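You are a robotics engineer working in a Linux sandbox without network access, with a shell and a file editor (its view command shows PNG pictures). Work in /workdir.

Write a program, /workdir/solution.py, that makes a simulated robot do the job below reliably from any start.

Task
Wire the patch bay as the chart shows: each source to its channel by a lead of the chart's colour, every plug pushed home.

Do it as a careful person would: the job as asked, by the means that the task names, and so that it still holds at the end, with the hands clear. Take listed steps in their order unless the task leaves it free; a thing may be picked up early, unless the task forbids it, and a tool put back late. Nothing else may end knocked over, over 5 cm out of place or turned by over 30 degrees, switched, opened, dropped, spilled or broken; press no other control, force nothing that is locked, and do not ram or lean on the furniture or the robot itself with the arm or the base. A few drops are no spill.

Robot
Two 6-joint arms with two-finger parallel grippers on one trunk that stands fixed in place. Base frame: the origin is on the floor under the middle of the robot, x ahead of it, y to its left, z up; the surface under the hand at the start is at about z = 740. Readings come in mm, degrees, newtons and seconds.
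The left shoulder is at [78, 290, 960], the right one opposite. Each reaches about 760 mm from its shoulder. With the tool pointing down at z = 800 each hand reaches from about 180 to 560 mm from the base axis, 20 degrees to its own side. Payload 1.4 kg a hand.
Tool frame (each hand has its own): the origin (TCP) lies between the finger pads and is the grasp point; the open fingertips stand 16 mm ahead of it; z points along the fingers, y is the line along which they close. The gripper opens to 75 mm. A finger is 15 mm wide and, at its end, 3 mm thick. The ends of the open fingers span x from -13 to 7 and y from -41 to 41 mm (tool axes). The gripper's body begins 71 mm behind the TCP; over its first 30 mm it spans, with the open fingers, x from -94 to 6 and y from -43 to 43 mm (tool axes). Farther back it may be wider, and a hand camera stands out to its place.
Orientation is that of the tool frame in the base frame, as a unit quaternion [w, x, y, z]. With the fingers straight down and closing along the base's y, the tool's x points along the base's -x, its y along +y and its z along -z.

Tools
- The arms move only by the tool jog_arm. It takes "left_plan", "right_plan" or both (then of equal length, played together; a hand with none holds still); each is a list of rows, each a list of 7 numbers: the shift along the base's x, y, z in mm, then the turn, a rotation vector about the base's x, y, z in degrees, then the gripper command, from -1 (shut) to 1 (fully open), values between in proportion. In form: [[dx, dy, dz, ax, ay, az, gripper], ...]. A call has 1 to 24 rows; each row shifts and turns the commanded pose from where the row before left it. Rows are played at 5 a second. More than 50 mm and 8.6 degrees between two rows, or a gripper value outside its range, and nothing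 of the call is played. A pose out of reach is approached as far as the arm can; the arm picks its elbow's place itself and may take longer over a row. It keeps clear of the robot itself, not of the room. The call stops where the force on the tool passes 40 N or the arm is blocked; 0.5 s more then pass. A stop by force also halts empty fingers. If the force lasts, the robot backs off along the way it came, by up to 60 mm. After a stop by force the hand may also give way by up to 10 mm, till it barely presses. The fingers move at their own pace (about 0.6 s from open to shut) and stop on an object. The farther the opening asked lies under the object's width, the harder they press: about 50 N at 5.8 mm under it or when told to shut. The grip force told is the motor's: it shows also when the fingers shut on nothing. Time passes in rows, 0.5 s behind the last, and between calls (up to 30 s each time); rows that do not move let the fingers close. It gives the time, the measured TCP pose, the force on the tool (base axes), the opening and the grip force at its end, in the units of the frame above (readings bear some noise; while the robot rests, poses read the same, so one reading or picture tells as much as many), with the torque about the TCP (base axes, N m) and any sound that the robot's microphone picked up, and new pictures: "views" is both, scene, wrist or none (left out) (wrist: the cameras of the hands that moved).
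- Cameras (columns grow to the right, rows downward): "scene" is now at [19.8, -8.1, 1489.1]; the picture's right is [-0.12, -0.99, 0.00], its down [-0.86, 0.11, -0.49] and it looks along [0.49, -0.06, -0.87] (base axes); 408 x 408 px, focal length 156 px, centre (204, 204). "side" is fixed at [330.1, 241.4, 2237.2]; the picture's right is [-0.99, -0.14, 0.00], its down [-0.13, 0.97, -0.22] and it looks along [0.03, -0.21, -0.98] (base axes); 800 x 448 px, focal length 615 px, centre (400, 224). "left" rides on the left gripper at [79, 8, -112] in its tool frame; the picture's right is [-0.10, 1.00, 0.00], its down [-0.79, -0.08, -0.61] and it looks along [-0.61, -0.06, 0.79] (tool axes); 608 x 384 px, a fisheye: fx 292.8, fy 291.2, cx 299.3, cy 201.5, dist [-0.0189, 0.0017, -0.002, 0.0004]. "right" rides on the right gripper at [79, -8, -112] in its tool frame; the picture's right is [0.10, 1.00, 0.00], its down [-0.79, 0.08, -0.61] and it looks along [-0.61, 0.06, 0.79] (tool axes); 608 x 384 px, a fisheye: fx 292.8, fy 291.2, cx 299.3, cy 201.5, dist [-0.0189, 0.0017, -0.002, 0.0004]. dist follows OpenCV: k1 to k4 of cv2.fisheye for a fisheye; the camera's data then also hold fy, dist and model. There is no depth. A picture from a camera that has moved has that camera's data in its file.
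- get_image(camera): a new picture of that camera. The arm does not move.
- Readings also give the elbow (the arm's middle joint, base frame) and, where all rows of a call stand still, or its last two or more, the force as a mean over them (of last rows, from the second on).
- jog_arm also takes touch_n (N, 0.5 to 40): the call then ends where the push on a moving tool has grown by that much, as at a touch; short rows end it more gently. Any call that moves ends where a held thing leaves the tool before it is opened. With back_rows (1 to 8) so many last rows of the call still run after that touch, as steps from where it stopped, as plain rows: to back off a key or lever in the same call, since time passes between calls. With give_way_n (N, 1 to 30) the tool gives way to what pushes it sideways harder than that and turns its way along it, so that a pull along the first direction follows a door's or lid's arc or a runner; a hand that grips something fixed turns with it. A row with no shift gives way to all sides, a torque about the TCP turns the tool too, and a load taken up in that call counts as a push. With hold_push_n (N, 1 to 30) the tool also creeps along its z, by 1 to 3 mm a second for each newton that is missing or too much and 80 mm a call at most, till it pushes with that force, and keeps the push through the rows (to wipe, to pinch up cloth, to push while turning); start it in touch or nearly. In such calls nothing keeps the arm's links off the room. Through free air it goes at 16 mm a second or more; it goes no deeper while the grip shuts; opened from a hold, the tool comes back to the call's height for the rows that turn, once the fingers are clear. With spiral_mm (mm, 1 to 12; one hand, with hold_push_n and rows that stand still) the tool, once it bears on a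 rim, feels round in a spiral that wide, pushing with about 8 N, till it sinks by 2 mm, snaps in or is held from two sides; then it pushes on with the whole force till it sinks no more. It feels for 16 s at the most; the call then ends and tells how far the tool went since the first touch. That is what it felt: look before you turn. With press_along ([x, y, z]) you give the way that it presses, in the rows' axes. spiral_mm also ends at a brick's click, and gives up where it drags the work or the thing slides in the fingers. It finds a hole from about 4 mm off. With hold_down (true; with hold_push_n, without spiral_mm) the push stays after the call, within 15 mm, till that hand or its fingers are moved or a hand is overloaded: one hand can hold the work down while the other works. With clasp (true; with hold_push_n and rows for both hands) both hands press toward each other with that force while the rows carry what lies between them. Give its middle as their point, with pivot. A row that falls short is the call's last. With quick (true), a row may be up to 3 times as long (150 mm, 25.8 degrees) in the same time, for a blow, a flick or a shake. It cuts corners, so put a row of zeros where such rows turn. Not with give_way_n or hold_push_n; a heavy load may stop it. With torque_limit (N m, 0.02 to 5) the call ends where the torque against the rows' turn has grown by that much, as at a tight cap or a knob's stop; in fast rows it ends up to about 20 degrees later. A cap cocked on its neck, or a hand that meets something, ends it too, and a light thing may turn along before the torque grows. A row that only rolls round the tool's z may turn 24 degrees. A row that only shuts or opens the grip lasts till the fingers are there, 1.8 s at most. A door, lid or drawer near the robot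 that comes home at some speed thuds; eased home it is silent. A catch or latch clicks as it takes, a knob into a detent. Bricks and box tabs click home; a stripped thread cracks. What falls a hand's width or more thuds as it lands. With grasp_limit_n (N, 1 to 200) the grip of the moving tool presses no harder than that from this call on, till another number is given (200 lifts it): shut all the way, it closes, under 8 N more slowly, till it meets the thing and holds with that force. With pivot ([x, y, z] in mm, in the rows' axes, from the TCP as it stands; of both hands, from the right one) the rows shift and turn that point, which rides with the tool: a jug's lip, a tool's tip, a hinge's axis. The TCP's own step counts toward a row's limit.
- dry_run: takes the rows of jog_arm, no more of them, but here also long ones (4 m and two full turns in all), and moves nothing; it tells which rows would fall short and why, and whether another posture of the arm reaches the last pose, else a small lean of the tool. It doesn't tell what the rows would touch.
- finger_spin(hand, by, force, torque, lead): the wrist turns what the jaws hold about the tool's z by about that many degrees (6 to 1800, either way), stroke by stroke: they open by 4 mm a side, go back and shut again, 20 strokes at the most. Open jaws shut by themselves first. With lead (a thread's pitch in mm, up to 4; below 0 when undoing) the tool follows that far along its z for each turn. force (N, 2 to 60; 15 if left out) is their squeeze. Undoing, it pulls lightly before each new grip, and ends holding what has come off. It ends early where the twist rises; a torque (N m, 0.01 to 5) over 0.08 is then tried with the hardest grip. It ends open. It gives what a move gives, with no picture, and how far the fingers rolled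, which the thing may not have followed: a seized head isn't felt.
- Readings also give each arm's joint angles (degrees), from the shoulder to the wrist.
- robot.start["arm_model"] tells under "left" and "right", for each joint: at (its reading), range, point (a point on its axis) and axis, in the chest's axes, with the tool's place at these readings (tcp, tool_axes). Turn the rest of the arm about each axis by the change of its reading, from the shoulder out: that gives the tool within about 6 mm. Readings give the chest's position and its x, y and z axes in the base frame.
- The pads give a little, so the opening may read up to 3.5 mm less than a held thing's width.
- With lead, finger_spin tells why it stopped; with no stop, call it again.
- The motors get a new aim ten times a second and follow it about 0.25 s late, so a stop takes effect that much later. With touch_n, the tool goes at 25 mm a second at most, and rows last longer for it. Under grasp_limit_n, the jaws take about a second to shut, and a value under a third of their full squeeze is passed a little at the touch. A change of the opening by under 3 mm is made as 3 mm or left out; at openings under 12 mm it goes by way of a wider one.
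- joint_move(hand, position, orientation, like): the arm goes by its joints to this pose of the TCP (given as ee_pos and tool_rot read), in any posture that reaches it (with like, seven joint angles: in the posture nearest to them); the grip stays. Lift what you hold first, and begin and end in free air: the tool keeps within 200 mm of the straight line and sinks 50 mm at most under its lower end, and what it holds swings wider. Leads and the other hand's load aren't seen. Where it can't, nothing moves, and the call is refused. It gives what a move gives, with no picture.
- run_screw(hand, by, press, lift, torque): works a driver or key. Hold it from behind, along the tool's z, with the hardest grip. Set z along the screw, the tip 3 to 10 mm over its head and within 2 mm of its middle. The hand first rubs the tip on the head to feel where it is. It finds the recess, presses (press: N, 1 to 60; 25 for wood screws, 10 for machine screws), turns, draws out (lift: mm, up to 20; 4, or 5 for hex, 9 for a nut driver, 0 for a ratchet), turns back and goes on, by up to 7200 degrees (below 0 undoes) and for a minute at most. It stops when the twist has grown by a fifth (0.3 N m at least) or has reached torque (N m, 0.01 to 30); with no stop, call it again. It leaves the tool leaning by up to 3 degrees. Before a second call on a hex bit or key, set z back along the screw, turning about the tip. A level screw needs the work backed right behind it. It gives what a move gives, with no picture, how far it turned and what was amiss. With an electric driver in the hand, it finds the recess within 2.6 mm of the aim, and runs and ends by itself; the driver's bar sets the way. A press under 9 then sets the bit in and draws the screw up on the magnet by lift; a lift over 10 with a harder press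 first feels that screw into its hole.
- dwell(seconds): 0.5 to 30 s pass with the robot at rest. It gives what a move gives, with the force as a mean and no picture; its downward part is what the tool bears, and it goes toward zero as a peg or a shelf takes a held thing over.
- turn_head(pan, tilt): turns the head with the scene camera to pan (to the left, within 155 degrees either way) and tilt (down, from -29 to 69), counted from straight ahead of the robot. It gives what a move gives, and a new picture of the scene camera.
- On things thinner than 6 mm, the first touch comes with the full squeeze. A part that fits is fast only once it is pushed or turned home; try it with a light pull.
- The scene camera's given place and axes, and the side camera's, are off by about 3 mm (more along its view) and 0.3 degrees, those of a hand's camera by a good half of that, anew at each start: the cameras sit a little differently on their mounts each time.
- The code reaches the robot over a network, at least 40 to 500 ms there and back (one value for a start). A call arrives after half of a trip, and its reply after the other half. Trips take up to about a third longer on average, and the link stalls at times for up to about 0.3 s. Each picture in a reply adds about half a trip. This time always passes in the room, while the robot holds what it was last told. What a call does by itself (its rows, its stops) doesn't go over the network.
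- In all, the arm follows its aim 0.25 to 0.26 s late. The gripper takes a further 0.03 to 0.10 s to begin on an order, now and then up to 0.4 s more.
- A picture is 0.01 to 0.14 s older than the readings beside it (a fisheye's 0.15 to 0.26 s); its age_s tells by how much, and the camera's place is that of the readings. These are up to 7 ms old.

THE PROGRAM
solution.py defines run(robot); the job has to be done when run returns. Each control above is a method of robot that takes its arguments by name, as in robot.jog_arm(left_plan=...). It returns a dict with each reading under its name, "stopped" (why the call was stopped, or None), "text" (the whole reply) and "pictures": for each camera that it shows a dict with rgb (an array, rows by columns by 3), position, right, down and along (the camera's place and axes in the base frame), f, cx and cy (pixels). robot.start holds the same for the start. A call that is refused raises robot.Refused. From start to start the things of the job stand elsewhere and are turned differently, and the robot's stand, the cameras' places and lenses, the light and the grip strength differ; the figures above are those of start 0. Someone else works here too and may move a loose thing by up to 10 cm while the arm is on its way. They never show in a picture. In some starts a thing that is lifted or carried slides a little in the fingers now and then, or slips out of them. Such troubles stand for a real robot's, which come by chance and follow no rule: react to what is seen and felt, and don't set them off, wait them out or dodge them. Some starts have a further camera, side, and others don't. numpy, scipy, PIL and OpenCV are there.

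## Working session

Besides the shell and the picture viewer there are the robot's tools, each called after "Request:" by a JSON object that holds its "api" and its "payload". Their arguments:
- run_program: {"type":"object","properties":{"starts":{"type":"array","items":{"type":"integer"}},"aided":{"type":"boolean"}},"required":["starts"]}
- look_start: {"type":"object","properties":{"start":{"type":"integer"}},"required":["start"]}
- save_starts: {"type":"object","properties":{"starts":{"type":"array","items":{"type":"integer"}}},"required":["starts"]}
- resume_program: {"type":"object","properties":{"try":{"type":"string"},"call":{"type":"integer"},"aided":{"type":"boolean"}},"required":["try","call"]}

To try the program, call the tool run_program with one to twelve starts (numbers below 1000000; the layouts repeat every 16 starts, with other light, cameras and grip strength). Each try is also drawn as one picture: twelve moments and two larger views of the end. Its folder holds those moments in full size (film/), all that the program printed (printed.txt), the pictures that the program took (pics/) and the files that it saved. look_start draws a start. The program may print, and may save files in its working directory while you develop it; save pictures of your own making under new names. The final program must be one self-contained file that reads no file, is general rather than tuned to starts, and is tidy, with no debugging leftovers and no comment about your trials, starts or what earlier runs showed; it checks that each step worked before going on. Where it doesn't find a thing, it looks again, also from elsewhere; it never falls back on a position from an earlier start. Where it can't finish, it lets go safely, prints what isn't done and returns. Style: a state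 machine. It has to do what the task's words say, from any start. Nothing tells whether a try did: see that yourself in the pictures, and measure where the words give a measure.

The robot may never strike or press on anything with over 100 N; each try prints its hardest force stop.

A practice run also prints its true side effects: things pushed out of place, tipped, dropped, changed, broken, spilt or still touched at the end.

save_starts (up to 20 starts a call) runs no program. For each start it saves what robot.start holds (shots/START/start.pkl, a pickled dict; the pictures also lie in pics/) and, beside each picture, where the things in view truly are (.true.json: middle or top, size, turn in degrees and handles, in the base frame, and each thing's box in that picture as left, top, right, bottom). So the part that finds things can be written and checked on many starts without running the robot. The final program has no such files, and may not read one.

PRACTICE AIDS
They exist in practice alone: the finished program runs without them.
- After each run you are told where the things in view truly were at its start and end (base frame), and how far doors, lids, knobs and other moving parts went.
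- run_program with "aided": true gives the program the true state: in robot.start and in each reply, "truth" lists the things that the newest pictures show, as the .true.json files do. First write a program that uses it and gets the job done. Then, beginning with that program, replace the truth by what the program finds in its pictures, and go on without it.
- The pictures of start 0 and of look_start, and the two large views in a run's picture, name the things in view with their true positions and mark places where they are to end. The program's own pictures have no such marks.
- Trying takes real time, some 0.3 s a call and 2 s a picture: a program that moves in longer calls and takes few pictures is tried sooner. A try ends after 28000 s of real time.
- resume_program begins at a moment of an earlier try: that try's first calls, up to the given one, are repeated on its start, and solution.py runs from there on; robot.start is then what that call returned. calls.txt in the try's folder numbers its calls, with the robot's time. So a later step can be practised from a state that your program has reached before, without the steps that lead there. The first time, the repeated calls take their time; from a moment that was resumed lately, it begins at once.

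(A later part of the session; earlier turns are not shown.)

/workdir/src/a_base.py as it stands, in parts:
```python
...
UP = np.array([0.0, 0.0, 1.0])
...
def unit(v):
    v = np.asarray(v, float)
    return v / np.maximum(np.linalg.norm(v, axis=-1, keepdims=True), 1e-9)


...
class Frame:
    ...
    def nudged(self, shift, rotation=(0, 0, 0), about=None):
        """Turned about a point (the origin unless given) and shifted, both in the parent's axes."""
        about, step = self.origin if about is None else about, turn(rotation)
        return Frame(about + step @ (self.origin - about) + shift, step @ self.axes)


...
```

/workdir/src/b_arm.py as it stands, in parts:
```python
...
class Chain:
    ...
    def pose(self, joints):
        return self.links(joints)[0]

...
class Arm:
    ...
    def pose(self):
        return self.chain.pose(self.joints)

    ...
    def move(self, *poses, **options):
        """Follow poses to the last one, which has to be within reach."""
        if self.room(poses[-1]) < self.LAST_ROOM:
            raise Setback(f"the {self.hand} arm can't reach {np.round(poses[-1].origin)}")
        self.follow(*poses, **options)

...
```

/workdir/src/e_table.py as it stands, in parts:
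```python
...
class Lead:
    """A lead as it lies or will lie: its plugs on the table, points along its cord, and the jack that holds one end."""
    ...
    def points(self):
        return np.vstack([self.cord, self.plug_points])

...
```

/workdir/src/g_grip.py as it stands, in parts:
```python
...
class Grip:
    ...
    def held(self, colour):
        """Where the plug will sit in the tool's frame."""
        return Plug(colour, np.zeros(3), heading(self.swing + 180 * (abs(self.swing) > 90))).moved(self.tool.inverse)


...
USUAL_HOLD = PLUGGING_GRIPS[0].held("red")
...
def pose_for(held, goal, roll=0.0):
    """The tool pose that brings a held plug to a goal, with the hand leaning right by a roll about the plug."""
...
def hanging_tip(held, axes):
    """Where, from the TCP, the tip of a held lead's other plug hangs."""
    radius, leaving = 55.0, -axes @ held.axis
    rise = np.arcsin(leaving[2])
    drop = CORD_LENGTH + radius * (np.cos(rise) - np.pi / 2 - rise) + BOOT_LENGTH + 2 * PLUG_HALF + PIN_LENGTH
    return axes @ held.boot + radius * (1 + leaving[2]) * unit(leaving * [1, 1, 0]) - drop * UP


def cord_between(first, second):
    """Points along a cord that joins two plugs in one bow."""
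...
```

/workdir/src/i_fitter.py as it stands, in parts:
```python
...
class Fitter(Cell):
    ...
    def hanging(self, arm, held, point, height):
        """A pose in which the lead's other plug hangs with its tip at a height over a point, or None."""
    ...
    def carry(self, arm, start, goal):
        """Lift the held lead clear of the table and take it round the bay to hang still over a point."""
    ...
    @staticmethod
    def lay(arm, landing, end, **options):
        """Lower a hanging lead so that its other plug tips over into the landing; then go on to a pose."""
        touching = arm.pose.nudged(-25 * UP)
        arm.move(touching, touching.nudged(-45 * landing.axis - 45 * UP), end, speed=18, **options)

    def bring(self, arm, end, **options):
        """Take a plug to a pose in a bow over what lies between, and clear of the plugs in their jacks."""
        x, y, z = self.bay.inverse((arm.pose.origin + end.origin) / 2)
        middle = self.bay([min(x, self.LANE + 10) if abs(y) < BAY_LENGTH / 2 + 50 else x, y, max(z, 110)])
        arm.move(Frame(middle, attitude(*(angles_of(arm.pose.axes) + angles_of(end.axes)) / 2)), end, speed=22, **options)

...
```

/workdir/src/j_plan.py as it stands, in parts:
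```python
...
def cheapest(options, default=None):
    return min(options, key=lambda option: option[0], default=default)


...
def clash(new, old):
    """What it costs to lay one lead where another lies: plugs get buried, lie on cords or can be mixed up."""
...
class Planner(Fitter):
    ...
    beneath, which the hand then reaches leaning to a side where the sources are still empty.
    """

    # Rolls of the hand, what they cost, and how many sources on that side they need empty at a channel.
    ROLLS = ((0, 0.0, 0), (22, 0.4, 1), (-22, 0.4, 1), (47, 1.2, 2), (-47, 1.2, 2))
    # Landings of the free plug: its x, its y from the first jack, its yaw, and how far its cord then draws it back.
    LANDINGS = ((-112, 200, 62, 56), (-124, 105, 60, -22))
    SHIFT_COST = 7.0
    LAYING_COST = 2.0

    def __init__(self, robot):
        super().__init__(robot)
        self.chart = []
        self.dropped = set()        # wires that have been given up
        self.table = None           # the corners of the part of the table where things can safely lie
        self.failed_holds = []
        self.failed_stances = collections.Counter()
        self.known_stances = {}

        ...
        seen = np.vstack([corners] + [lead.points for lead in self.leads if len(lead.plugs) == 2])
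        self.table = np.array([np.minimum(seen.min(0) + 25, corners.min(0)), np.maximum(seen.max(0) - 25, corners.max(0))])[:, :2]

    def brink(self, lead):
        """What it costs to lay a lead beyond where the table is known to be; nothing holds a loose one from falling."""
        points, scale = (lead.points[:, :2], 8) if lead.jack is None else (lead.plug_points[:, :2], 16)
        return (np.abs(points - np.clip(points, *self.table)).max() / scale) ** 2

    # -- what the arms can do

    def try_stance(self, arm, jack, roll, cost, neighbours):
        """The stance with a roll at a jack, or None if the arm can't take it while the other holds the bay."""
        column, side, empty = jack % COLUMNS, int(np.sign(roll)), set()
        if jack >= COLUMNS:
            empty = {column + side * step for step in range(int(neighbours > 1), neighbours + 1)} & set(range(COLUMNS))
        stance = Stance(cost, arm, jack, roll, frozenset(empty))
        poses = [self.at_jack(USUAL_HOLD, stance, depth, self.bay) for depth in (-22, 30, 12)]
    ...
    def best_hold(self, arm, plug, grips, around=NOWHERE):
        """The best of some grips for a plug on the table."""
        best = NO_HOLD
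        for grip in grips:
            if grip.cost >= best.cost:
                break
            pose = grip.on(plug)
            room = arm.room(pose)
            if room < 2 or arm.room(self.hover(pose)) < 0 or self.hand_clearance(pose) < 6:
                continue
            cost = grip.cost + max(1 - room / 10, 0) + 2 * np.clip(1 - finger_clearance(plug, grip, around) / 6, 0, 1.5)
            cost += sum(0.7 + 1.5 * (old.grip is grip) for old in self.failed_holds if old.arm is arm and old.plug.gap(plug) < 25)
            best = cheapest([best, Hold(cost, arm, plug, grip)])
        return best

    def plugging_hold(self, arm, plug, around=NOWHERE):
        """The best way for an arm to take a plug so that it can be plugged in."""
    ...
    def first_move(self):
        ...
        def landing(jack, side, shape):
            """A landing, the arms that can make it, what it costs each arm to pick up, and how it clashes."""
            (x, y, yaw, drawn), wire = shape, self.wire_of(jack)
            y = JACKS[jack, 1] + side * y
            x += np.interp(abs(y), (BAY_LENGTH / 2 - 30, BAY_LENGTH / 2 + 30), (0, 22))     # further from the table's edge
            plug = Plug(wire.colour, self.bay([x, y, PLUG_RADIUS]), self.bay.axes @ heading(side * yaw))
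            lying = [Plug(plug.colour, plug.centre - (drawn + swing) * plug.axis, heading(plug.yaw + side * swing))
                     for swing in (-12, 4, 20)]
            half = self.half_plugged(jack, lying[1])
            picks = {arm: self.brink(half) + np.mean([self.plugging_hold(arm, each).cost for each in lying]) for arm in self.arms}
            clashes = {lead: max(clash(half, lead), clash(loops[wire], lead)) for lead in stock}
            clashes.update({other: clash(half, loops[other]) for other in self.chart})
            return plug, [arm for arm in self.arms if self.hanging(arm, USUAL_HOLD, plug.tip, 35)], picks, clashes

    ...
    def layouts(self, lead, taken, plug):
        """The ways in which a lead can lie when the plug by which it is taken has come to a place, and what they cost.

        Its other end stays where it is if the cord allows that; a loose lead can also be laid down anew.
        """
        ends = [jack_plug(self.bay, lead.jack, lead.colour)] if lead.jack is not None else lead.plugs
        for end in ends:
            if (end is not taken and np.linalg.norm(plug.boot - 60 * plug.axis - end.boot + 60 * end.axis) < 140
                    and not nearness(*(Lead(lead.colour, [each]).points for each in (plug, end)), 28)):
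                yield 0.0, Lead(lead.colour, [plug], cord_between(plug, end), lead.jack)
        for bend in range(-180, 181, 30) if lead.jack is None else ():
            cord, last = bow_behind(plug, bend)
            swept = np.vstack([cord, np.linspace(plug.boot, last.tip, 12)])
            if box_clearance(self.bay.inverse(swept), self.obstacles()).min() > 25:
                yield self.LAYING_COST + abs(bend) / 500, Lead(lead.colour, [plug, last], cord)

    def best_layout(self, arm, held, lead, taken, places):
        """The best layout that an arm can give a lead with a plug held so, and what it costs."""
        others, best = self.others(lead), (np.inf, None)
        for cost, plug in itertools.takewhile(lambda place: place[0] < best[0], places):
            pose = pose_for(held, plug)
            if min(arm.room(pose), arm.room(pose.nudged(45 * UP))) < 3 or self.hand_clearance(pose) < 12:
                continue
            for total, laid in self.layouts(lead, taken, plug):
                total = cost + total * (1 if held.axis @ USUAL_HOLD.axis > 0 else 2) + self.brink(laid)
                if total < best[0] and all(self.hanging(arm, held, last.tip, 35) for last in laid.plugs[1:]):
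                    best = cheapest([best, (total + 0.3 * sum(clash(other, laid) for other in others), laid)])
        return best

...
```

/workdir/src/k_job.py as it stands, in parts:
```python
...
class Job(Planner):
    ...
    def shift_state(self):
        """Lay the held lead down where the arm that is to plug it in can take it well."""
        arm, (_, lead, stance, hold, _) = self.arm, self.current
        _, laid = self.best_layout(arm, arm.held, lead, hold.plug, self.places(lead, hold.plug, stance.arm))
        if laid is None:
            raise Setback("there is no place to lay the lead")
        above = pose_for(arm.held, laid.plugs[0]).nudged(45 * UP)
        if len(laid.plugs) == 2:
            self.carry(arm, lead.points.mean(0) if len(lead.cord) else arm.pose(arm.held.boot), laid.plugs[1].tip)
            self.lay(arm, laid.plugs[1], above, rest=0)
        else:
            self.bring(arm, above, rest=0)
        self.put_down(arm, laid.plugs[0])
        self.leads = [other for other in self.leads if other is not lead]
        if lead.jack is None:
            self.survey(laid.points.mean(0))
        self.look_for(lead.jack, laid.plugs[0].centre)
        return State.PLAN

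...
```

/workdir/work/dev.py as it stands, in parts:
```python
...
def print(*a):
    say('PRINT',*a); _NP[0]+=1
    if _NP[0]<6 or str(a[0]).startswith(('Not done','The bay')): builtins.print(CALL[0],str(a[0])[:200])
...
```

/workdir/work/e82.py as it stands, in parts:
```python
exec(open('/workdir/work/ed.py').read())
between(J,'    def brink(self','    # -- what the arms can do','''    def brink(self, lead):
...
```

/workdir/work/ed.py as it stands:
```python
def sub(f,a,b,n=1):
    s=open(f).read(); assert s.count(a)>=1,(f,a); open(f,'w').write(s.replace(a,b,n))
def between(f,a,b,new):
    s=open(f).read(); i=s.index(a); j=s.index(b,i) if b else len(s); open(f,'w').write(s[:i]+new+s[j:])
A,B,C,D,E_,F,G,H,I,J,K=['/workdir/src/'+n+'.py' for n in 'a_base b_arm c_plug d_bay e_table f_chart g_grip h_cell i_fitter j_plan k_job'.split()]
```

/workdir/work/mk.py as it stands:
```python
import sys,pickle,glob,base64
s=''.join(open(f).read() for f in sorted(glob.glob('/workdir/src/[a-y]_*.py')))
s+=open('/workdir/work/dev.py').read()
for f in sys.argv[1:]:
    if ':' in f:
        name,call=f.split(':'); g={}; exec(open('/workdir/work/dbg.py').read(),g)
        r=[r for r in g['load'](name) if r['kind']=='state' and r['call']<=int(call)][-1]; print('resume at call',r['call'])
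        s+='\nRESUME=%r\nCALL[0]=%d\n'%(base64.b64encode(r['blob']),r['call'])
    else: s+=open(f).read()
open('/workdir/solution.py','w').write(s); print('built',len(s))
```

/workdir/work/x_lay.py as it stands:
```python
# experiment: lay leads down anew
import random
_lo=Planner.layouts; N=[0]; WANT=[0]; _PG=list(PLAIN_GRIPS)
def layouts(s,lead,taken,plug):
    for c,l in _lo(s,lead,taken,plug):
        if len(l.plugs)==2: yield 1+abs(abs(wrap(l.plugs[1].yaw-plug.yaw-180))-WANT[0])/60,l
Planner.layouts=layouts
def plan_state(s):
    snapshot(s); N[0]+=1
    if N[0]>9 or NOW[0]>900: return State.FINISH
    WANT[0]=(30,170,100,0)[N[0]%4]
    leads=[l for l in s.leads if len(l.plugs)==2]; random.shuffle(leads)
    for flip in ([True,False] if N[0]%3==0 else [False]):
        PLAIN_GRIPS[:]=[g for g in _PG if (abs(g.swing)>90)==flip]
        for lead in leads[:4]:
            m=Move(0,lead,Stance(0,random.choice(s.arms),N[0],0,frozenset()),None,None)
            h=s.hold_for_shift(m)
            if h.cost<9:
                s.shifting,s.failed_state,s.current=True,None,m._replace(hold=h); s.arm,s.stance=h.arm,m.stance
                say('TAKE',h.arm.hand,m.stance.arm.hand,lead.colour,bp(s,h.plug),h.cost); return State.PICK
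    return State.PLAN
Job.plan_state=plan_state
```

```bash
cd /workdir && cat > work/t83.py <<'EOF'
import re,glob,sys,numpy as np
rows=[]
for d in sorted(glob.glob('/workdir/runs/%s_*'%sys.argv[1])):
    for m in re.finditer(r'\[(\d+) \d+s\] LAID (\w) \((.*?)\) bend (\S+) (.*)',open(d+'/out.txt').read()):
        g=eval(m[3]); P=[[np.array(eval(x)) for x in p.split('>')] for p in m[5].split()]
        e=[(b-a if len(b) else np.full(3,999)) for a,b in P]
        for x in e: x[2]=(x[2]+180)%360-180
        rows.append((abs(g[2])>90,len(P),abs(int(m[4]))+1)+(d.split('start')[-1]+':'+m[1],m[2],g,int(m[4]),[tuple(a.tolist()) for a,b in P],[tuple(x.tolist()) for x in e]))
for r in sorted(rows,key=lambda r:(r[0],r[1],r[2]//30)): print(' '.join(str(x).replace(' ','') for x in r[3:]))
EOF
python3 work/t83.py 026
```

```text
10:245 l (48,0,10) 0 [(-95,-30,-105),(-15,267,75)] [(-92,-59,40),(-102,-106,-37)]
11:239 l (20,0,0) 0 [(-94,0,-105),(-15,297,75)] [(-12,10,6),(10,-3,6)]
12:142 l (20,0,0) 0 [(-60,330,90),(-60,22,-90)] [(2,-1,-1),(7,18,14)]
13:248 l (5,14,20) 0 [(-20,360,75),(-99,62,-104)] [(-2,-13,7),(-34,20,-27)]
9:95 l (20,0,0) 0 [(-59,269,75),(-139,-27,-105)] [(17,-25,-30),(-40,19,7)]
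0:238 r (48,-7,-40) -30 [(-95,-120,-60),(-173,172,90)] [(-2,-3,1),(-4,-3,-2)]
0:269 r (5,0,0) -30 [(-135,-180,-90),(-56,112,60)] [(-5,10,6),(-10,5,-2)]
1:211 r (5,0,-10) 30 [(-20,-390,-75),(-171,-127,135)] [(5,16,34),(-28,-18,-23)]
10:84 l (20,0,0) 30 [(-95,180,60),(-173,-112,-90)] [(0,-1,-2),(-15,3,-1)]
10:144 r (20,0,10) 30 [(-95,150,60),(-173,-142,-90)] [(-6,-15,-29),(-39,91,-167)]
10:274 r (20,0,0) -30 [(-60,-420,-60),(-138,-127,90)] [(1,13,10),(-16,-13,0)]
13:51 r (20,0,0) -30 [(-95,-240,-60),(-173,52,90)] [(-8,10,26),(-10,-41,-19)]
13:147 r (20,0,0) -30 [(20,-420,-60),(-58,-127,90)] [(-7,12,15),(-22,-16,1)]
13:281 l (5,0,-10) 30 [(-134,-60,-120),(-56,232,90)] [(1,8,0),(3,10,-7)]
2:168 r (20,0,10) -30 [(-135,-269,-90),(-56,22,60)] [(-5,14,-28),(10,-19,40)]
2:227 r (35,7,20) 30 [(-94,89,60),(-173,-202,-90)] [(0,-12,-26),(-18,9,2)]
3:51 l (20,0,0) 30 [(-59,270,75),(-59,-32,-74)] [(-5,-3,-29),(1,71,25)]
3:186 r (20,0,0) -30 [(-135,-209,-89),(-56,82,60)] [(4,7,10),(-33,6,-1)]
6:53 r (20,0,0) 29 [(-95,60,60),(-173,-232,-90)] [(-6,-9,-3),(-3,5,6)]
6:266 r (48,0,0) 29 [(-95,0,60),(-173,-292,-90)] [(8,-162,45),(86,130,-165)]
7:252 r (5,0,0) -30 [(-94,-239,-75),(-94,62,75)] [(-1,9,8),(-13,-12,-5)]
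9:148 r (20,-21,-20) 30 [(-59,269,75),(-60,-32,-74)] [(0,-7,-4),(-33,4,-2)]
9:241 r (48,0,10) 30 [(-60,329,75),(-60,27,-74)] [(-10,8,4),(-12,-62,1)]
0:145 l (20,0,0) -60 [(20,420,90),(-124,170,-150)] [(-3,-15,-38),(-5,14,52)]
1:239 l (20,0,0) -60 [(-95,29,-60),(-95,318,60)] [(10,10,23),(-32,42,3)]
11:62 r (20,0,0) 60 [(-135,-120,75),(-60,-398,-45)] [(-11,0,-6),(-39,17,-1)]
11:148 r (20,0,-20) 60 [(-95,300,45),(-169,21,-75)] [(-2,2,-3),(2,21,-4)]
12:175 l (20,0,0) 60 [(-135,270,60),(-135,-18,-60)] [(-9,-6,-22),(40,-109,16)]
12:231 r (20,0,0) -60 [(-95,-120,-45),(-169,158,75)] [(-10,-6,7),(-47,-14,11)]
3:156 r (20,0,0) -60 [(-134,-29,120),(-134,-318,-119)] [(-7,-9,-52),(-33,-25,36)]
3:246 l (20,0,0) 60 [(-134,299,75),(-60,21,-45)] [(-8,-2,28),(-41,-29,-40)]
6:157 r (35,0,0) 59 [(-20,330,30),(-164,80,-90)] [(8,-10,7),(41,8,9)]
11:90 r (5,0,-20) -90 [(20,-390,-15),(-112,-161,75)] [(1,3,-5),(-2,-4,13)]
11:269 l (20,0,0) 90 [(60,300,-75),(-168,432,-165)] [(3,-2,-4),(231,-134,86)]
12:54 r (20,0,0) -90 [(-135,-150,-60),(-66,105,30)] [(-15,1,3),(6,-91,-21)]
12:88 r (20,0,0) -90 [(-95,-120,-45),(-95,144,45)] [(-8,2,-4),(-10,-20,9)]
12:260 l (35,0,0) -90 [(-95,90,-30),(-163,345,60)] [(2,6,-5),(-7,-17,-1)]
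13:83 r (20,0,0) -90 [(-94,-180,-45),(-95,84,45)] [(-4,1,-2),(-4,-11,14)]
2:138 l (35,0,0) 90 [(59,389,15),(-72,161,-75)] [(-8,3,8),(36,27,11)]
5:81 l (48,7,30) 90 [(140,300,-75),(-88,432,-165)] [(12,7,41),(11,56,-73)]
7:51 r (20,0,0) 90 [(-114,150,30),(-183,-105,-59)] [(4,-14,-3),(-2,13,-12)]
7:80 r (20,0,0) -90 [(100,-329,60),(-155,-398,150)] [(-189,-67,-65),(66,2,-155)]
7:135 r (20,0,0) -90 [(-135,-89,-60),(-66,165,30)] [(-6,4,-5),(12,-42,-2)]
7:225 r (20,0,0) 90 [(-114,150,30),(-183,-105,-59)] [(7,-7,13),(4,-8,-18)]
9:58 l (48,7,30) 90 [(-95,389,30),(-163,134,-60)] [(-6,3,-2),(5,57,-1)]
2:82 r (20,0,-10) 120 [(99,-420,-60),(-132,-420,-120)] [(3,3,2),(47,-2,-4)]
2:257 l (20,0,10) 119 [(60,300,-75),(-164,360,-135)] [(5,11,-4),(48,42,-19)]
5:49 l (20,0,0) -119 [(-95,60,-45),(-34,284,15)] [(-2,-2,-14),(11,-21,10)]
5:138 r (20,0,0) -119 [(-95,-180,-30),(-95,52,30)] [(-14,14,-18),(1,16,-89)]
5:235 l (20,0,0) -120 [(-20,269,-90),(181,386,-30)] [(-2,19,-1),(-64,-53,-13)]
5:273 l (20,0,0) 120 [(-95,150,30),(-95,-82,-30)] [(-2,-12,4),(-4,-6,-18)]
0:50 r (20,0,0) 150 [(60,-330,-45),(-108,-427,-74)] [(1,2,3),(55,40,-7)]
0:172 l (20,0,0) 150 [(60,330,-45),(-108,232,-74)] [(6,1,-9),(34,8,-26)]
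1:51 r (20,0,-10) 150 [(-95,59,15),(-94,-134,-15)] [(-4,1,-8),(-10,49,130)]
10:49 l (20,0,0) 150 [(60,330,-75),(-134,330,-105)] [(1,0,11),(13,-4,-20)]
11:178 r (20,0,0) 150 [(-20,-269,60),(117,-407,29)] [(-2,-5,0),(-28,27,-14)]
3:79 r (20,0,0) 150 [(-94,-240,75),(73,-337,45)] [(-7,-4,3),(-36,12,-20)]
3:287 r (20,0,0) -150 [(60,-330,75),(-134,-330,105)] [(4,-8,-14),(11,-6,25)]
6:89 l (20,0,0) 150 [(-20,330,0),(-70,142,-30)] [(3,8,10),(11,38,-17)]
6:186 l (20,0,0) 150 [(60,300,-105),(-108,397,-135)] [(4,5,9),(38,-20,-8)]
7:161 r (20,0,0) -150 [(-19,-300,45),(-188,-202,75)] [(1,-7,-9),(26,-31,15)]
9:269 r (20,0,0) 150 [(-20,-299,-45),(-188,-397,-74)] [(-11,4,12),(19,19,-7)]
1:81 r (5,0,-10) -179 [(-95,0,0),(-95,-152,0)] [(-2,2,23),(-22,43,-42)]
1:124 l (20,0,0) -180 [(-59,330,45),(-167,437,45)] [(-8,-3,-18),(-12,-8,30)]
1:157 l (20,14,20) -179 [(140,420,0),(140,267,0)] [(5,1,3),(-9,100,-43)]
10:169 l (20,0,0) -180 [(-60,270,-45),(47,377,-45)] [(-5,6,3),(-37,-27,27)]
13:173 l (20,0,0) -180 [(-20,270,-89),(-172,270,-89)] [(9,12,28),(10,2,-25)]
2:53 l (20,0,0) -180 [(20,300,-45),(-87,192,-45)] [(-3,1,2),(32,88,-57)]
5:168 r (5,0,0) 180 [(-95,-300,0),(-95,-452,0)] [(3,1,1),(-12,101,-45)]
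9:177 l (20,0,0) -180 [(-20,389,60),(112,313,60)] [(9,-8,1),(-96,53,-39)]
0:112 l (5,0,-180) 0 [(20,420,75),(-59,122,-105)] [(6,-10,-20),(-33,44,11)]
11:209 r (20,0,-180) 0 [(-95,30,-105),(-15,327,75)] [(-3,1,-2),(-43,0,18)]
12:116 l (5,0,-180) 0 [(-60,330,90),(-60,22,-90)] [(-2,4,-8),(-5,33,14)]
13:121 r (5,7,-180) 0 [(-94,-30,-105),(-15,267,75)] [(6,1,-2),(-76,-7,24)]
3:113 r (5,0,-180) 0 [(-134,-390,-105),(-55,-92,75)] [(2,-6,-8),(-2,-39,20)]
6:120 l (5,0,160) 0 [(-135,420,90),(-135,112,-90)] [(7,4,-22),(-25,34,12)]
7:106 r (5,0,-180) 0 [(-134,-239,-105),(-55,57,75)] [(3,-9,-8),(-56,-29,32)]
9:121 r (5,0,-160) 0 [(-95,-120,75),(-174,-417,-105)] [(-21,-5,-46),(219,84,-162)]
10:117 r (5,7,-160) -30 [(-135,-210,-90),(-56,82,60)] [(3,0,-17),(-71,6,50)]
11:118 l (5,-7,150) 30 [(-95,390,60),(-173,97,-90)] [(-51,-73,21),(27,220,171)]
2:108 r (20,0,-180) -30 [(-135,-269,-90),(-56,22,60)] [(10,-5,-8),(-26,-3,34)]
10:203 l (5,0,140) 60 [(-115,270,60),(-115,-18,-60)] [(1,2,37),(-21,51,-80)]
12:293 r (5,-7,-180) 60 [(-95,90,-105),(-169,368,135)] [(-1,-10,-25),(1,-61,22)]
3:219 r (5,0,-180) -60 [(-94,-119,-60),(-95,168,60)] [(-1,-1,-3),(30,-33,22)]
5:110 r (5,0,-180) -60 [(-135,-90,-75),(-60,188,45)] [(-6,5,24),(-31,62,-146)]
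9:209 r (5,0,170) -60 [(-95,-390,-119),(154,-245,0)] [(-1,8,-2),(-85,-10,77)]
0:204 l (20,0,-180) 90 [(-135,120,60),(-66,-135,-30)] [(15,0,2),(-29,140,-3)]
1:183 l (5,0,-180) 90 [(-134,360,60),(-66,104,-29)] [(7,1,3),(9,26,5)]
13:215 l (5,-7,160) 90 [(-134,-60,75),(-2,-288,-14)] [(4,7,-18),(-25,11,-19)]
5:205 r (5,0,150) -90 [(-135,-120,-60),(-66,135,30)] [(-1,0,-3),(19,-52,7)]
1:267 l (5,0,-170) 120 [(-59,420,75),(104,255,15)] [(10,-21,29),(11,108,-59)]
12:202 r (5,7,-150) 120 [(-115,-269,90),(86,-386,29)] [(-6,4,10),(-26,92,12)]
2:200 l (20,0,-180) 120 [(-134,90,45),(-74,-134,-15)] [(-1,-1,15),(7,45,32)]
6:217 l (5,-7,150) 120 [(-135,420,75),(29,255,14)] [(-6,11,4),(-13,126,27)]
7:193 l (20,0,-180) 120 [(-95,390,90),(106,273,30)] [(15,0,17),(-84,31,-31)]
7:287 l (20,0,-180) 120 [(-135,120,45),(-74,-104,-14)] [(21,2,-18),(-14,57,-32)]
10:304 l (20,0,-180) -150 [(-95,300,-90),(92,350,-60)] [(6,-4,-30),(74,-65,-5)]
11:295 l (20,0,-180) -150 [(-20,330,-105),(174,330,-75)] [(0,2,-5),(-23,10,3)]
13:308 r (20,0,-180) -150 [(-114,-390,-105),(79,-390,-75)] [(-18,0,5),(-64,-3,15)]
2:285 l (5,0,-180) -150 [(-60,270,-90),(127,320,-60)] [(2,-4,-6),(-41,-49,9)]
0:297 r (5,-7,-180) -180 [(60,-420,-90),(212,-420,-90)] [(5,4,-13),(-147,4,-13)]
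3:313 l (20,0,-180) -180 [(-134,299,-89),(17,300,-89)] [(-12,3,-1),(-101,-26,-25)]
```

```bash
cd /workdir && f(){ echo "== $1"; awk -F'[[ ]' -v A=$2 -v B=$3 '$2>=A && $2<=B' runs/026_start$1/out.txt | grep -v -e STATE -e BOTTOM | sed -E 's/\[.out of reach, approached as far as the arm can://; s/ +/ /g; s/lag \[[^]]*\]//' | cut -c1-200; }; f 6 240 279; cat work/t60.py; ls runs/026_start6/film
```

```text
== 6
[240 733s] r pick_state/pick/shut_at/press [498.3 178.4 760.8] [41.4 48.4 2.1]  F [-7.8, -8.2, 4.8] w 28.0 
[241 735s] r pick_state/pick/shut_at/grip [499.1 176.6 759.7] [41.1 48.1 1.5]  F [-4.95, -5.82, 3.48] w 12.3 PIC 
[242 736s] r pick_state/pick/follow/feel_way [499.5 178.2 770.5] [42.1 47.1 0.3]  F [-1.2, -1.3, -2.2] w 12.1 
[243 738s] r pick_state/pick/follow/feel_way [499.4 179.1 789. ] [43.9 46. -0.8]  F [0.14, -0.27, -2.94] w 12.1 PIC 
[243 738s] PICKED red [504.5 186.3 750.2] 44 (48, 0, 0.0) w 12.1 [-5.5 2.2 0.4] pitch -5.1 yaw -0.3 q 0.72 bite 7.8
[244 744s] r carry/move/follow/feel_way [497. 183.6 824.3] [44.6 45.6 -0.5]  F [0.4, 0.0, -1.9] w 12.1 
[245 745s] r carry/move/follow/feel_way [491. 182.2 885.3] [44.9 47.2 -0.8]  F [6.2, 6.9, 1.2] w 12.1 
[246 746s] r carry/move/follow/feel_way [477.8 186.8 943.3] [46.3 52.2 -1. ]  F [5.6, 7.4, 3.0] w 12.1 
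[247 748s] r carry/move/follow/feel_way [ 466.1 188.4 1000.2] [47.9 56.9 -0.8]  F [3.2, 5.8, 2.1] w 12.1 
[248 752s] r shift_state/carry/move/follow [ 415.1 -105.3 1175. ] [28.2 54.1 -0.1]  F [2.9, 1.8, 3.1] w 12.1 
[249 757s] r shift_state/carry/move/follow [ 399.1 -535. 1142.1] [-34.8 52.3 -0.2]  F [2.2, -0.9, 1.4] w 12.1 
[250 762s] r shift_state/carry/move/follow [ 398.6 -589.1 1085. ] [-41.4 53.6 1.1]  F [0.41, -0.08, 1.93] w 12.1 
[251 766s] r shift_state/lay/move/follow [ 395.1 -415.2 918.5] [-1.7 49. 0.7]  F [-0.3, 0.1, 2.1] w 12.1 
[252 770s] r shift_state/lay/move/follow [ 406. -215.4 796.3] [62.7 45.9 -0.3]  F [-3.4, -0.7, 1.2] w 12.1 
[253 771s] r shift_state/put_down/move/follow [ 398.9 -212. 756.7] [63.6 48.5 1.5]  F [-3.3, -3.4, 11.8] w 12.3 
[254 772s] r shift_state/put_down [ 405. -212. 758.] [64.5 49.5 -0.6]  F [-2.4, -0.7, 4.2] w 12.3 
[255 775s] r shift_state/put_down/grip [ 400.4 -211. 757.8] [64.4 49.5 1.1]  F [-0.91, -1.01, 2.28] w 26.1 
[256 777s] r shift_state/put_down/follow/feel_way [ 406.4 -211. 799. ] [63.4 47.4 0.8]  F [-0.4, -0.8, -3.8] w 26.3 
[257 778s] r travel/move/follow/feel_way [ 418.6 -211.7 854.1] [62.7 48. -1.3]  F [-0.5, -0.9, -2.5] w 26.3 
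[258 779s] r travel/move/follow/feel_way [ 413.3 -212.1 909.7] [61.6 47.1 -0.2]  F [0.1, -0.8, -2.4] w 26.3 
[259 781s] r travel/move/follow/feel_way [ 404.9 -253.2 909.4] [42.4 28.9 1.1]  F [-4.9, -0.6, -1.9] w 26.3 
[260 783s] r travel/move/follow/feel_way [ 405.1 -309.3 916. ] [18.2 7.1 0.4]  F [-4.3, 0.0, -1.9] w 26.3 
[261 785s] r travel/move/follow/feel_way [ 396. -351. 924.6] [-0.6 -9.8 -0.1]  F [-6.1, 1.25, -1.65] w 0.0 PIC 
[261 785s] LEADS y(687,122,-94)/(648,131,-99) y(421,-16,-44)/(444,188,36) r(676,-506,51)/(696,-518,59) b(345,-423,-75)/(398,-144,59) r(430,-364,111)
[262 788s] r travel/move/follow/feel_way [ 400.3 -332.7 923.7] [-0.2 -9.3 -1. ]  F [3.6, -0.3, 0.3] w 0.0 
[263 789s] r travel/move/follow/feel_way [ 412. -297.3 926. ] [ 0.1 -6.7 -0.9]  F [0.3, 1.7, -1.7] w 0.0 
[264 790s] r travel/move/follow/feel_way [ 417.8 -261.3 925.1] [ 0.4 -5. -0.7]  F [-5.8, -0.1, -1.0] w 0.0 
[265 792s] r travel/move/follow/feel_way [ 417. -199.8 930. ] [-0.5 -5.3 -1.2]  F [-6.58, -1.6, -2.16] w 0.0 PIC 
[265 792s] LEADS y(687,122,-94)/(648,131,-99) r(676,-506,51)/(696,-518,59) b(345,-423,-75)/(398,-144,59) y(471,-488,95)/(512,-486,101)
[266 797s] r travel/move/follow/feel_way [ 419.8 -194.4 918.9] [35.2 -4.7 -0.2]  F [7.13, 2.19, 0.76] w 0.0 PIC 
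[266 797s] LEADS y(687,122,-94)/(648,131,-99) r(676,-506,51)/(696,-518,59) b(345,-423,-75)/(398,-144,59) y(471,-488,95)/(512,-486,101) r(424,-363,109)
[266 797s] LAID r (48, 0, 0) bend 29 (-95,0,60)>(-87,-162,105) (-173,-292,-90)>(-87,-162,105)
[266 797s] TAKE left left yellow (164,318,-102) 6.921377204179029
[267 807s] r travel/move/follow/feel_way [ 402.6 -241. 925.8] [26.7 -2.5 -1.4]  F [3.8, 0.2, 1.9] w 0.0 
[268 808s] r travel/move/follow/feel_way [ 390.8 -271.1 934.5] [20.6 -0.1 -1.2]  F [4.9, -0.4, 0.8] w 0.0 
[269 809s] r travel/move/follow/feel_way [ 378.5 -305.5 944.9] [15.5 2.3 -1.2]  F [4.8, -0.6, 1.0] w 0.0 
[270 810s] r travel/move/follow/feel_way [ 366.8 -337.4 956.5] [10.8 5. -1.2]  F [4.2, -1.6, 1.4] w 0.0 
[271 812s] r step_aside/travel/move/follow [ 299.8 -481.2 1008.2] [-15.2 14.4 -1.1]  F [0.9, 0.4, -3.2] w 0.0 
[272 815s] l pick_state/travel/move/follow [441.8 173.4 905.6] [ 64.2 5.2 -17. ]  F [-3.5, 0.8, -1.3] w 32.0 
[273 818s] l pick_state/travel/move/follow [647.6 142.4 800.7] [ 70.1 5. -21.6]  F [-8.18, 1.04, 0.59] w 32.0 PIC 
[274 821s] r finish/relax [ 298.4 -479. 1008. ] [-14.2 13.8 -0.9]  F [-1.6, 1.5, -2.0] w 0.0 
[275 822s] r finish/relax [ 300. -477.4 1008.3] [-14.4 14.3 -0.1]  F [-0.3, 0.1, 0.6] w 0.0 
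[276 824s] l finish/relax [645.6 141.2 802.5] [ 69.5 4.5 -21.1]  F [2.0, -0.5, 0.1] w 32.0 
[277 825s] l finish/relax [648.8 140.5 804.4] [ 68.6 5.4 -22.1]  F [-6.7, 1.6, -0.4] w 32.0 
[278 828s] l step_aside/travel/move/follow [457.6 158.7 916.1] [ 66.5 5.9 -21.6]  F [4.4, -0.5, 0.4] w 32.0 
[279 832s] l step_aside/travel/move/follow [ 302.7 478.4 1004.3] [15.7 13.8 -0.8]  F [-1.5, -2.8, -1.0] w 32.0 
[279 832s] PRINT Not done: source 1 lacks its red plug; channel 2 lacks its red plug; source 2 lacks its red plug; channel 4 lacks its red plug; source 3 lacks its red plug; channel 1 lacks its red pl
[279 832s] END bay [ 502.8 -196.2 740. ] [ 480. -100. 740.] setbacks 1 real 1318.989778995514 cpu 210.38949519 Sun Jan 3 22:59:51 2027
exec(open('/workdir/work/dbg.py').read())
ims=[]
for a in sys.argv[3:]:
    s,c=a.split(':'); run=s if '_' in s else sys.argv[1]+'_start'+s
    for r in load(run,{int(c)}):
        if r['kind']=='call' and r['view'] is not None: ims.append(upright_pic(r['view'],'%s %s %s'%(a,r['hand'][0],r['who'][-2:][0]),float(sys.argv[2])))
sheet(ims,max(3,int(2.4/float(sys.argv[2]))))
00_0s.png
01_29s.png
02_57s.png
03_93s.png
04_140s.png
05_175s.png
06_249s.png
07_331s.png
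08_419s.png
09_552s.png
10_693s.png
11_832s.png
```

View /workdir/runs/026_start6/film.png

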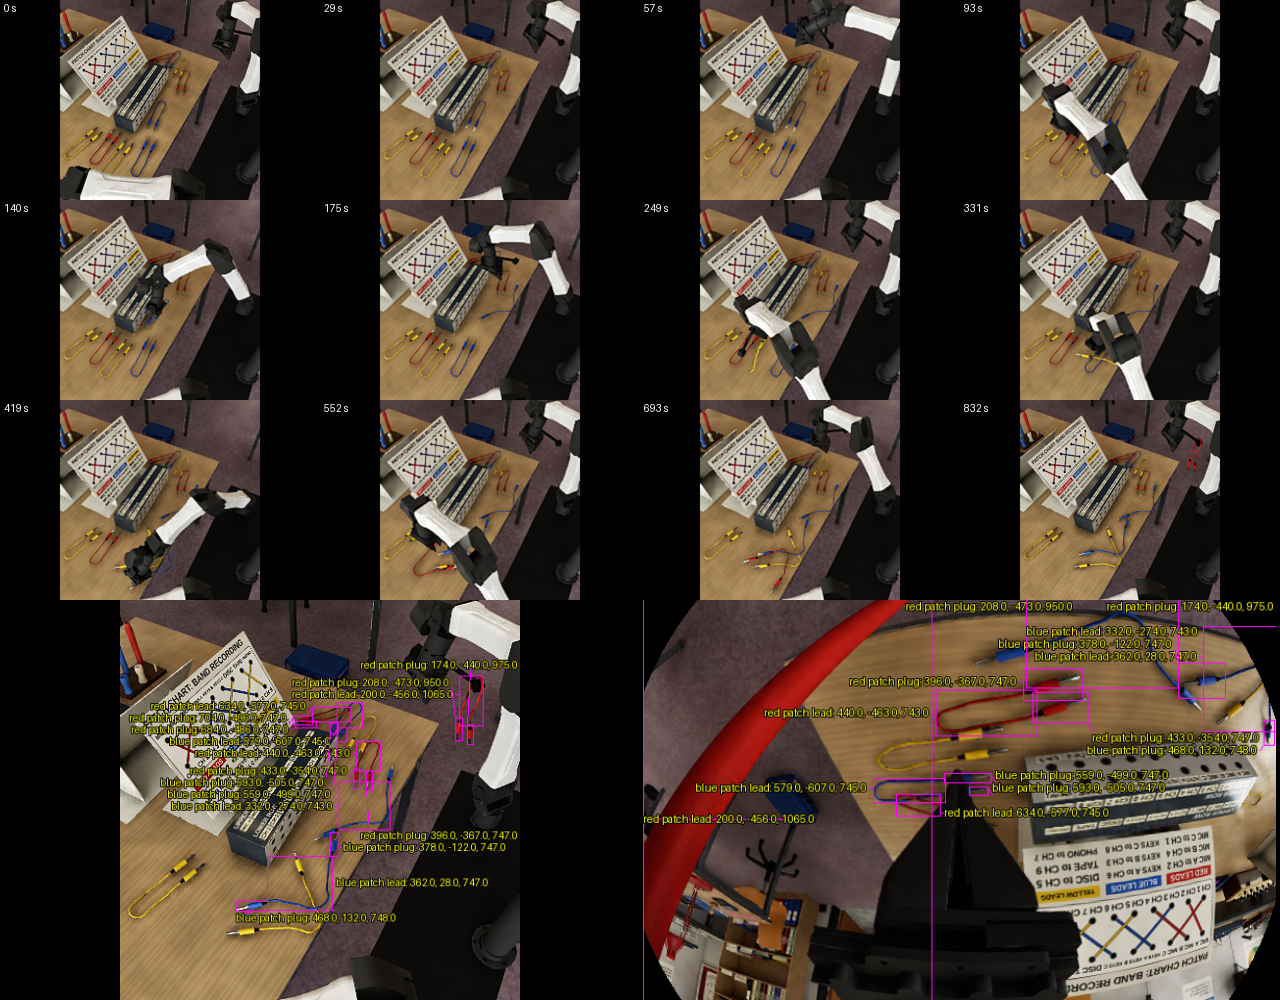

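```bash
cd /workdir && grep -h -e TAKE -e LAID runs/026_start12/out.txt runs/026_start7/out.txt runs/026_start9/out.txt | cut -c1-110 | sed -E 's/ [0-9]+s\]/]/; s/ [0-9]+\.[0-9]{5,}//' | grep TAKE | tr '\n' ' '; python3 work/t60.py 026 0.62 10:245 7:80 11:269 9:121 11:118 12:175 10:144 5:110 1:51 5:138 0:204 12:54 9:241 9:269 7:161 6:261
```

```text
[19] TAKE right left yellow (15,-312,99) [54] TAKE right left blue (-105,36,112) [88] TAKE left left yellow (-39,278,-88) [116] TAKE left left yellow (-62,334,82) [142] TAKE left right blue (-152,244,-81) [175] TAKE right right blue (88,-298,96) [202] TAKE right right blue (-102,-120,-52) [231] TAKE left right yellow (-50,34,-76) [260] TAKE right left yellow (-93,96,-35) [23] TAKE right left yellow (3,-320,95) [51] TAKE right right blue (80,-322,97) [80] TAKE right left red (-116,-216,88) [106] TAKE right left blue (-93,59,84) [135] TAKE right right yellow (-118,144,28) [161] TAKE left left yellow (-72,290,-111) [193] TAKE right left yellow (-18,-307,36) [225] TAKE right left blue (-130,-98,-62) [252] TAKE left left red (-164,11,134) [23] TAKE left right yellow (153,326,-107) [58] TAKE left right blue (-74,163,-102) [95] TAKE right right blue (-60,-37,68) [121] TAKE right right red (138,-297,102) [148] TAKE left right red (28,291,-95) [177] TAKE right right yellow (-22,-321,80) [209] TAKE right right red (16,366,21) [241] TAKE right right red (-72,-35,-73) 
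```

View /workdir/work/m.png

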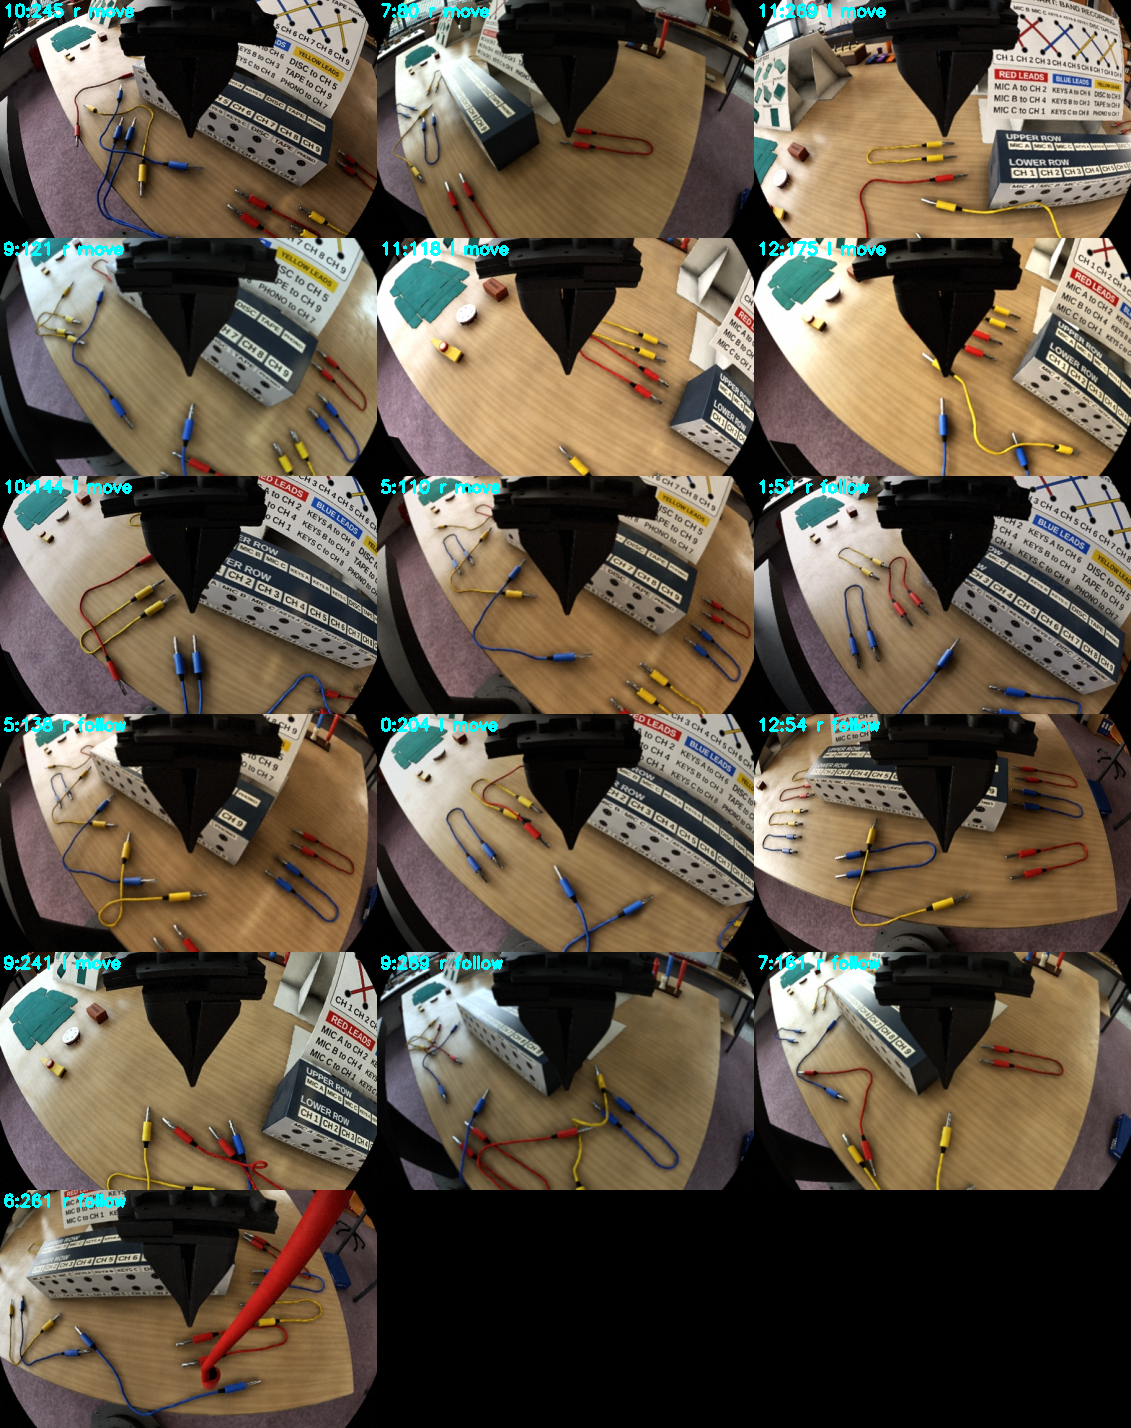

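```bash
cd /workdir && cat > work/e83.py <<'EOF'
exec(open('/workdir/work/ed.py').read())
sub(G,'radius * (1 + leaving[2]) * unit(leaving * [1, 1, 0])','(48 + 16 * leaving[2]) * unit(leaving * [1, 1, 0])')
between(J,'    def brink(self','    # -- what the arms can do','''    def brink(self, points, margin=0.0):
        """What it costs to lay points beyond where the table is known to be, or within a margin of that."""
        inside = np.clip(points[:, :2], self.table[0] + margin, self.table[1] - margin)
        return (np.abs(points[:, :2] - inside).max() / 16) ** 2

''')
sub(J,'self.brink(half)','self.brink(half.plug_points)')
sub(J,'''                yield 0.0, Lead(lead.colour, [plug], cord_between(plug, end), lead.jack)
''','''                laid = Lead(lead.colour, [plug], cord_between(plug, end), lead.jack)
                yield self.brink(laid.points if lead.jack is None else laid.plug_points), laid
''')
sub(J,'''                yield self.LAYING_COST + abs(bend) / 500, Lead(lead.colour, [plug, last], cord)
''','''                brink = 2 * self.brink(cord) + 4 * self.brink(np.array([last.boot, last.tip]), self.LANDING_SCATTER)
                yield self.LAYING_COST + abs(bend) / 500 + brink, Lead(lead.colour, [plug, last], cord)
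''')
sub(J,'    LAYING_COST = 2.0\n','    LAYING_COST = 2.0\n    LANDING_SCATTER = 45.0          # how far from its aim a hanging plug may come down\n')
between(J,'            for total, laid in self.layouts','        return best\n\n    def hold_for_shift','''            for extra, laid in self.layouts(lead, taken, plug):
                total = cost + extra + 4 * (len(laid.plugs) == 2 and held.axis @ USUAL_HOLD.axis < 0)       # held backward
                if total < best[0] and all(self.hanging(arm, held, last.tip, 35) for last in laid.plugs[1:]):
                    best = cheapest([best, (total + 0.3 * sum(clash(other, laid) for other in others), laid)])
''')
between(I,'    def lay(arm','    def bring','''    def lay(arm, landing, *poses, **options):
        """Lower a hanging lead so that its other plug tips over into the landing; then go on through poses."""
        touching = arm.pose.nudged(-25 * UP)
        arm.move(touching, touching.nudged(-45 * landing.axis - 45 * UP), *poses, speed=18, **options)

''')
between(K,'        above = pose_for(arm.held, laid.plugs[0])','        else:\n            self.bring(arm, above','''        above = pose_for(arm.held, laid.plugs[0]).nudged(45 * UP)
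        if len(laid.plugs) == 2:
            spot, landing = laid.plugs
            self.carry(arm, lead.points.mean(0) if len(lead.cord) else arm.pose(arm.held.boot), landing.tip)
            arc = above.nudged(0.25 * (landing.boot - spot.boot) + 105 * UP)    # slack cord could arch over the hand's camera
            self.lay(arm, landing, arc, above, rest=0)
''')
EOF
python3 work/e83.py; sed -i 's/yield 1+abs(abs/yield c-1+abs(abs/; s/h.cost<9/h.cost<9+4*flip/; s/N\[0\]%3==0/N[0]%5==0/' work/x_lay.py
python3 - <<'EOF'
exec(open('/workdir/work/ed.py').read())
sub('/workdir/work/x_lay.py',"(abs(g.swing)>90)==flip]","(abs(g.swing)>90)==flip and (flip or N[0]%3==0 or g.tilt==48)]")
EOF
f(){ echo "== $1"; awk -F'[[ ]' -v A=$2 -v B=$3 '$2>=A && $2<=B' runs/026_start$1/out.txt | grep -v -e STATE -e BOTTOM -e LEADS| sed -E 's/\[.out of reach, approached as far as the arm can://; s/ +/ /g' | cut -c1-170; }; f 0 62 77; python3 work/mk.py work/x_lay.py && python3 -c "import solution"
```

```text
== 0
[62 197s] r pick_state/pick/shut_at/grip [ 599.4 -428.2 760.2] [ 88.5 5.5 -12.4] lag [-0.1 2.3 0.7 -0.2 -1.1 -0.4] F [-7.7, 1.5, 5.17] w 12.4 PIC 
[63 199s] r pick_state/pick/grip [ 609.2 -428.3 765.2] [ 88.9 5.2 -14.6] lag [-0.2 2.4 1.2 0.6 -0.9 -0.3] F [-0.08, 0.07, 0.83] w 28.4 ["right hand out of reach, approach
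[64 201s] r pick_state/pick/follow [ 598.2 -427.1 776.6] [ 88.7 5.2 -11.1] lag [ 0.4 -2.7 3.5 -2.8 0.4 0.4] F [-0.6, 0.5, -1.3] w 28.4 
[65 203s] r pick_state/pick/shut_at/settle [ 604.6 -434.4 774.2] [ 88.7 5.1 -12.3] lag [-0.5 -0.3 4.6 -4.1 -1. -0.9] F [-0.2, 0.2, 2.4] w 28.4 
[66 205s] r pick/shut_at/move/follow [ 610.9 -435.6 774.1] [ 89. 4.7 -14. ] lag [-0.5 -1.6 4.8 -4.3 -1. -0.7] F [7.0, -0.9, 4.3] w 28.4 
[67 206s] r pick_state/pick/shut_at/press [ 612.4 -433.4 774.1] [ 90.9 4.9 -13.3] lag [ 0.2 1.2 3.1 -1.6 0.1 0.2] F [-6.8, 0.9, 4.6] w 28.4 
[68 208s] r pick_state/pick/shut_at/grip [ 610.6 -434.3 771.5] [ 89.8 4.8 -12.6] lag [ 0.2 0.6 3.7 -2.2 -0.1 -0. ] F [-8.51, 1.45, 3.68] w 0.0 PIC 
[69 209s] r pick_state/pick/shut_at/grip [ 616.8 -435. 776.3] [ 90.3 4.8 -14. ] lag [ 0.2 0.7 4.2 -1.5 0.1 0.1] F [3.86, -0.28, 2.17] w 27.8 ["right hand out of reach, ap
[69 209s] PRINT PICK: the fingers didn't close on the plug alone
[70 211s] r recover_state/relax [ 619.7 -437.5 788.1] [ 90.7 4. -14.2] lag [ 0.1 0.1 2.5 -2.2 -0.2 0.1] F [-9.8, 1.7, 1.1] w 28.1 
[71 212s] r recover_state/relax [ 622.2 -435.7 797.6] [ 89.4 4.8 -14. ] lag [-0.1 -1. 4.5 -3.6 0. -0.1] F [-9.5, 1.8, 0.3] w 28.1 
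[72 214s] r recover_state/grip [ 621.2 -435.7 797.6] [ 89.5 4.7 -13.8] lag [-0.1 -0.8 4.2 -3.7 -0. -0.1] F [-8.57, 1.89, 0.32] w 28.1 
[73 216s] r recover_state/follow [ 615.6 -439.5 864.4] [ 89.6 4.9 -12.5] lag [-0.1 -6.6 11.6 -7. -0.7 -0.3] F [-0.5, 0.0, -1.1] w 28.1 
[74 217s] r look_from/travel/move/follow [ 616. -437.8 865.2] [ 89.8 4.8 -12.6] lag [-0.2 -5.8 9.9 -6.1 -0.8 -0.3] F [0.6, 0.1, -0.8] w 0.0 ["right hand out of reach, app
[74 217s] PRINT RECOVER: the right arm: the arm can't take that pose from this posture
[75 219s] r recover_state/relax [ 613.5 -432.2 851.3] [ 90.2 5.8 -11.2] lag [-0.3 -0.1 -2.7 0.3 0. -0.2] F [4.5, -0.4, -1.1] w 0.0 
[76 220s] r recover_state/relax [ 610.5 -432. 857.5] [ 90.3 5.7 -10.8] lag [-0.1 -0.1 1.5 -1. -0. -0.1] F [0.8, -0.7, 0.6] w 0.0 
[77 222s] r recover_state/grip [ 607.1 -431.2 852.2] [90.8 5.9 -9.9] lag [-0.1 0.5 -0.7 -0.4 -0. -0. ] F [0.71, -0.15, 0.04] w 25.9 
built 129501
```

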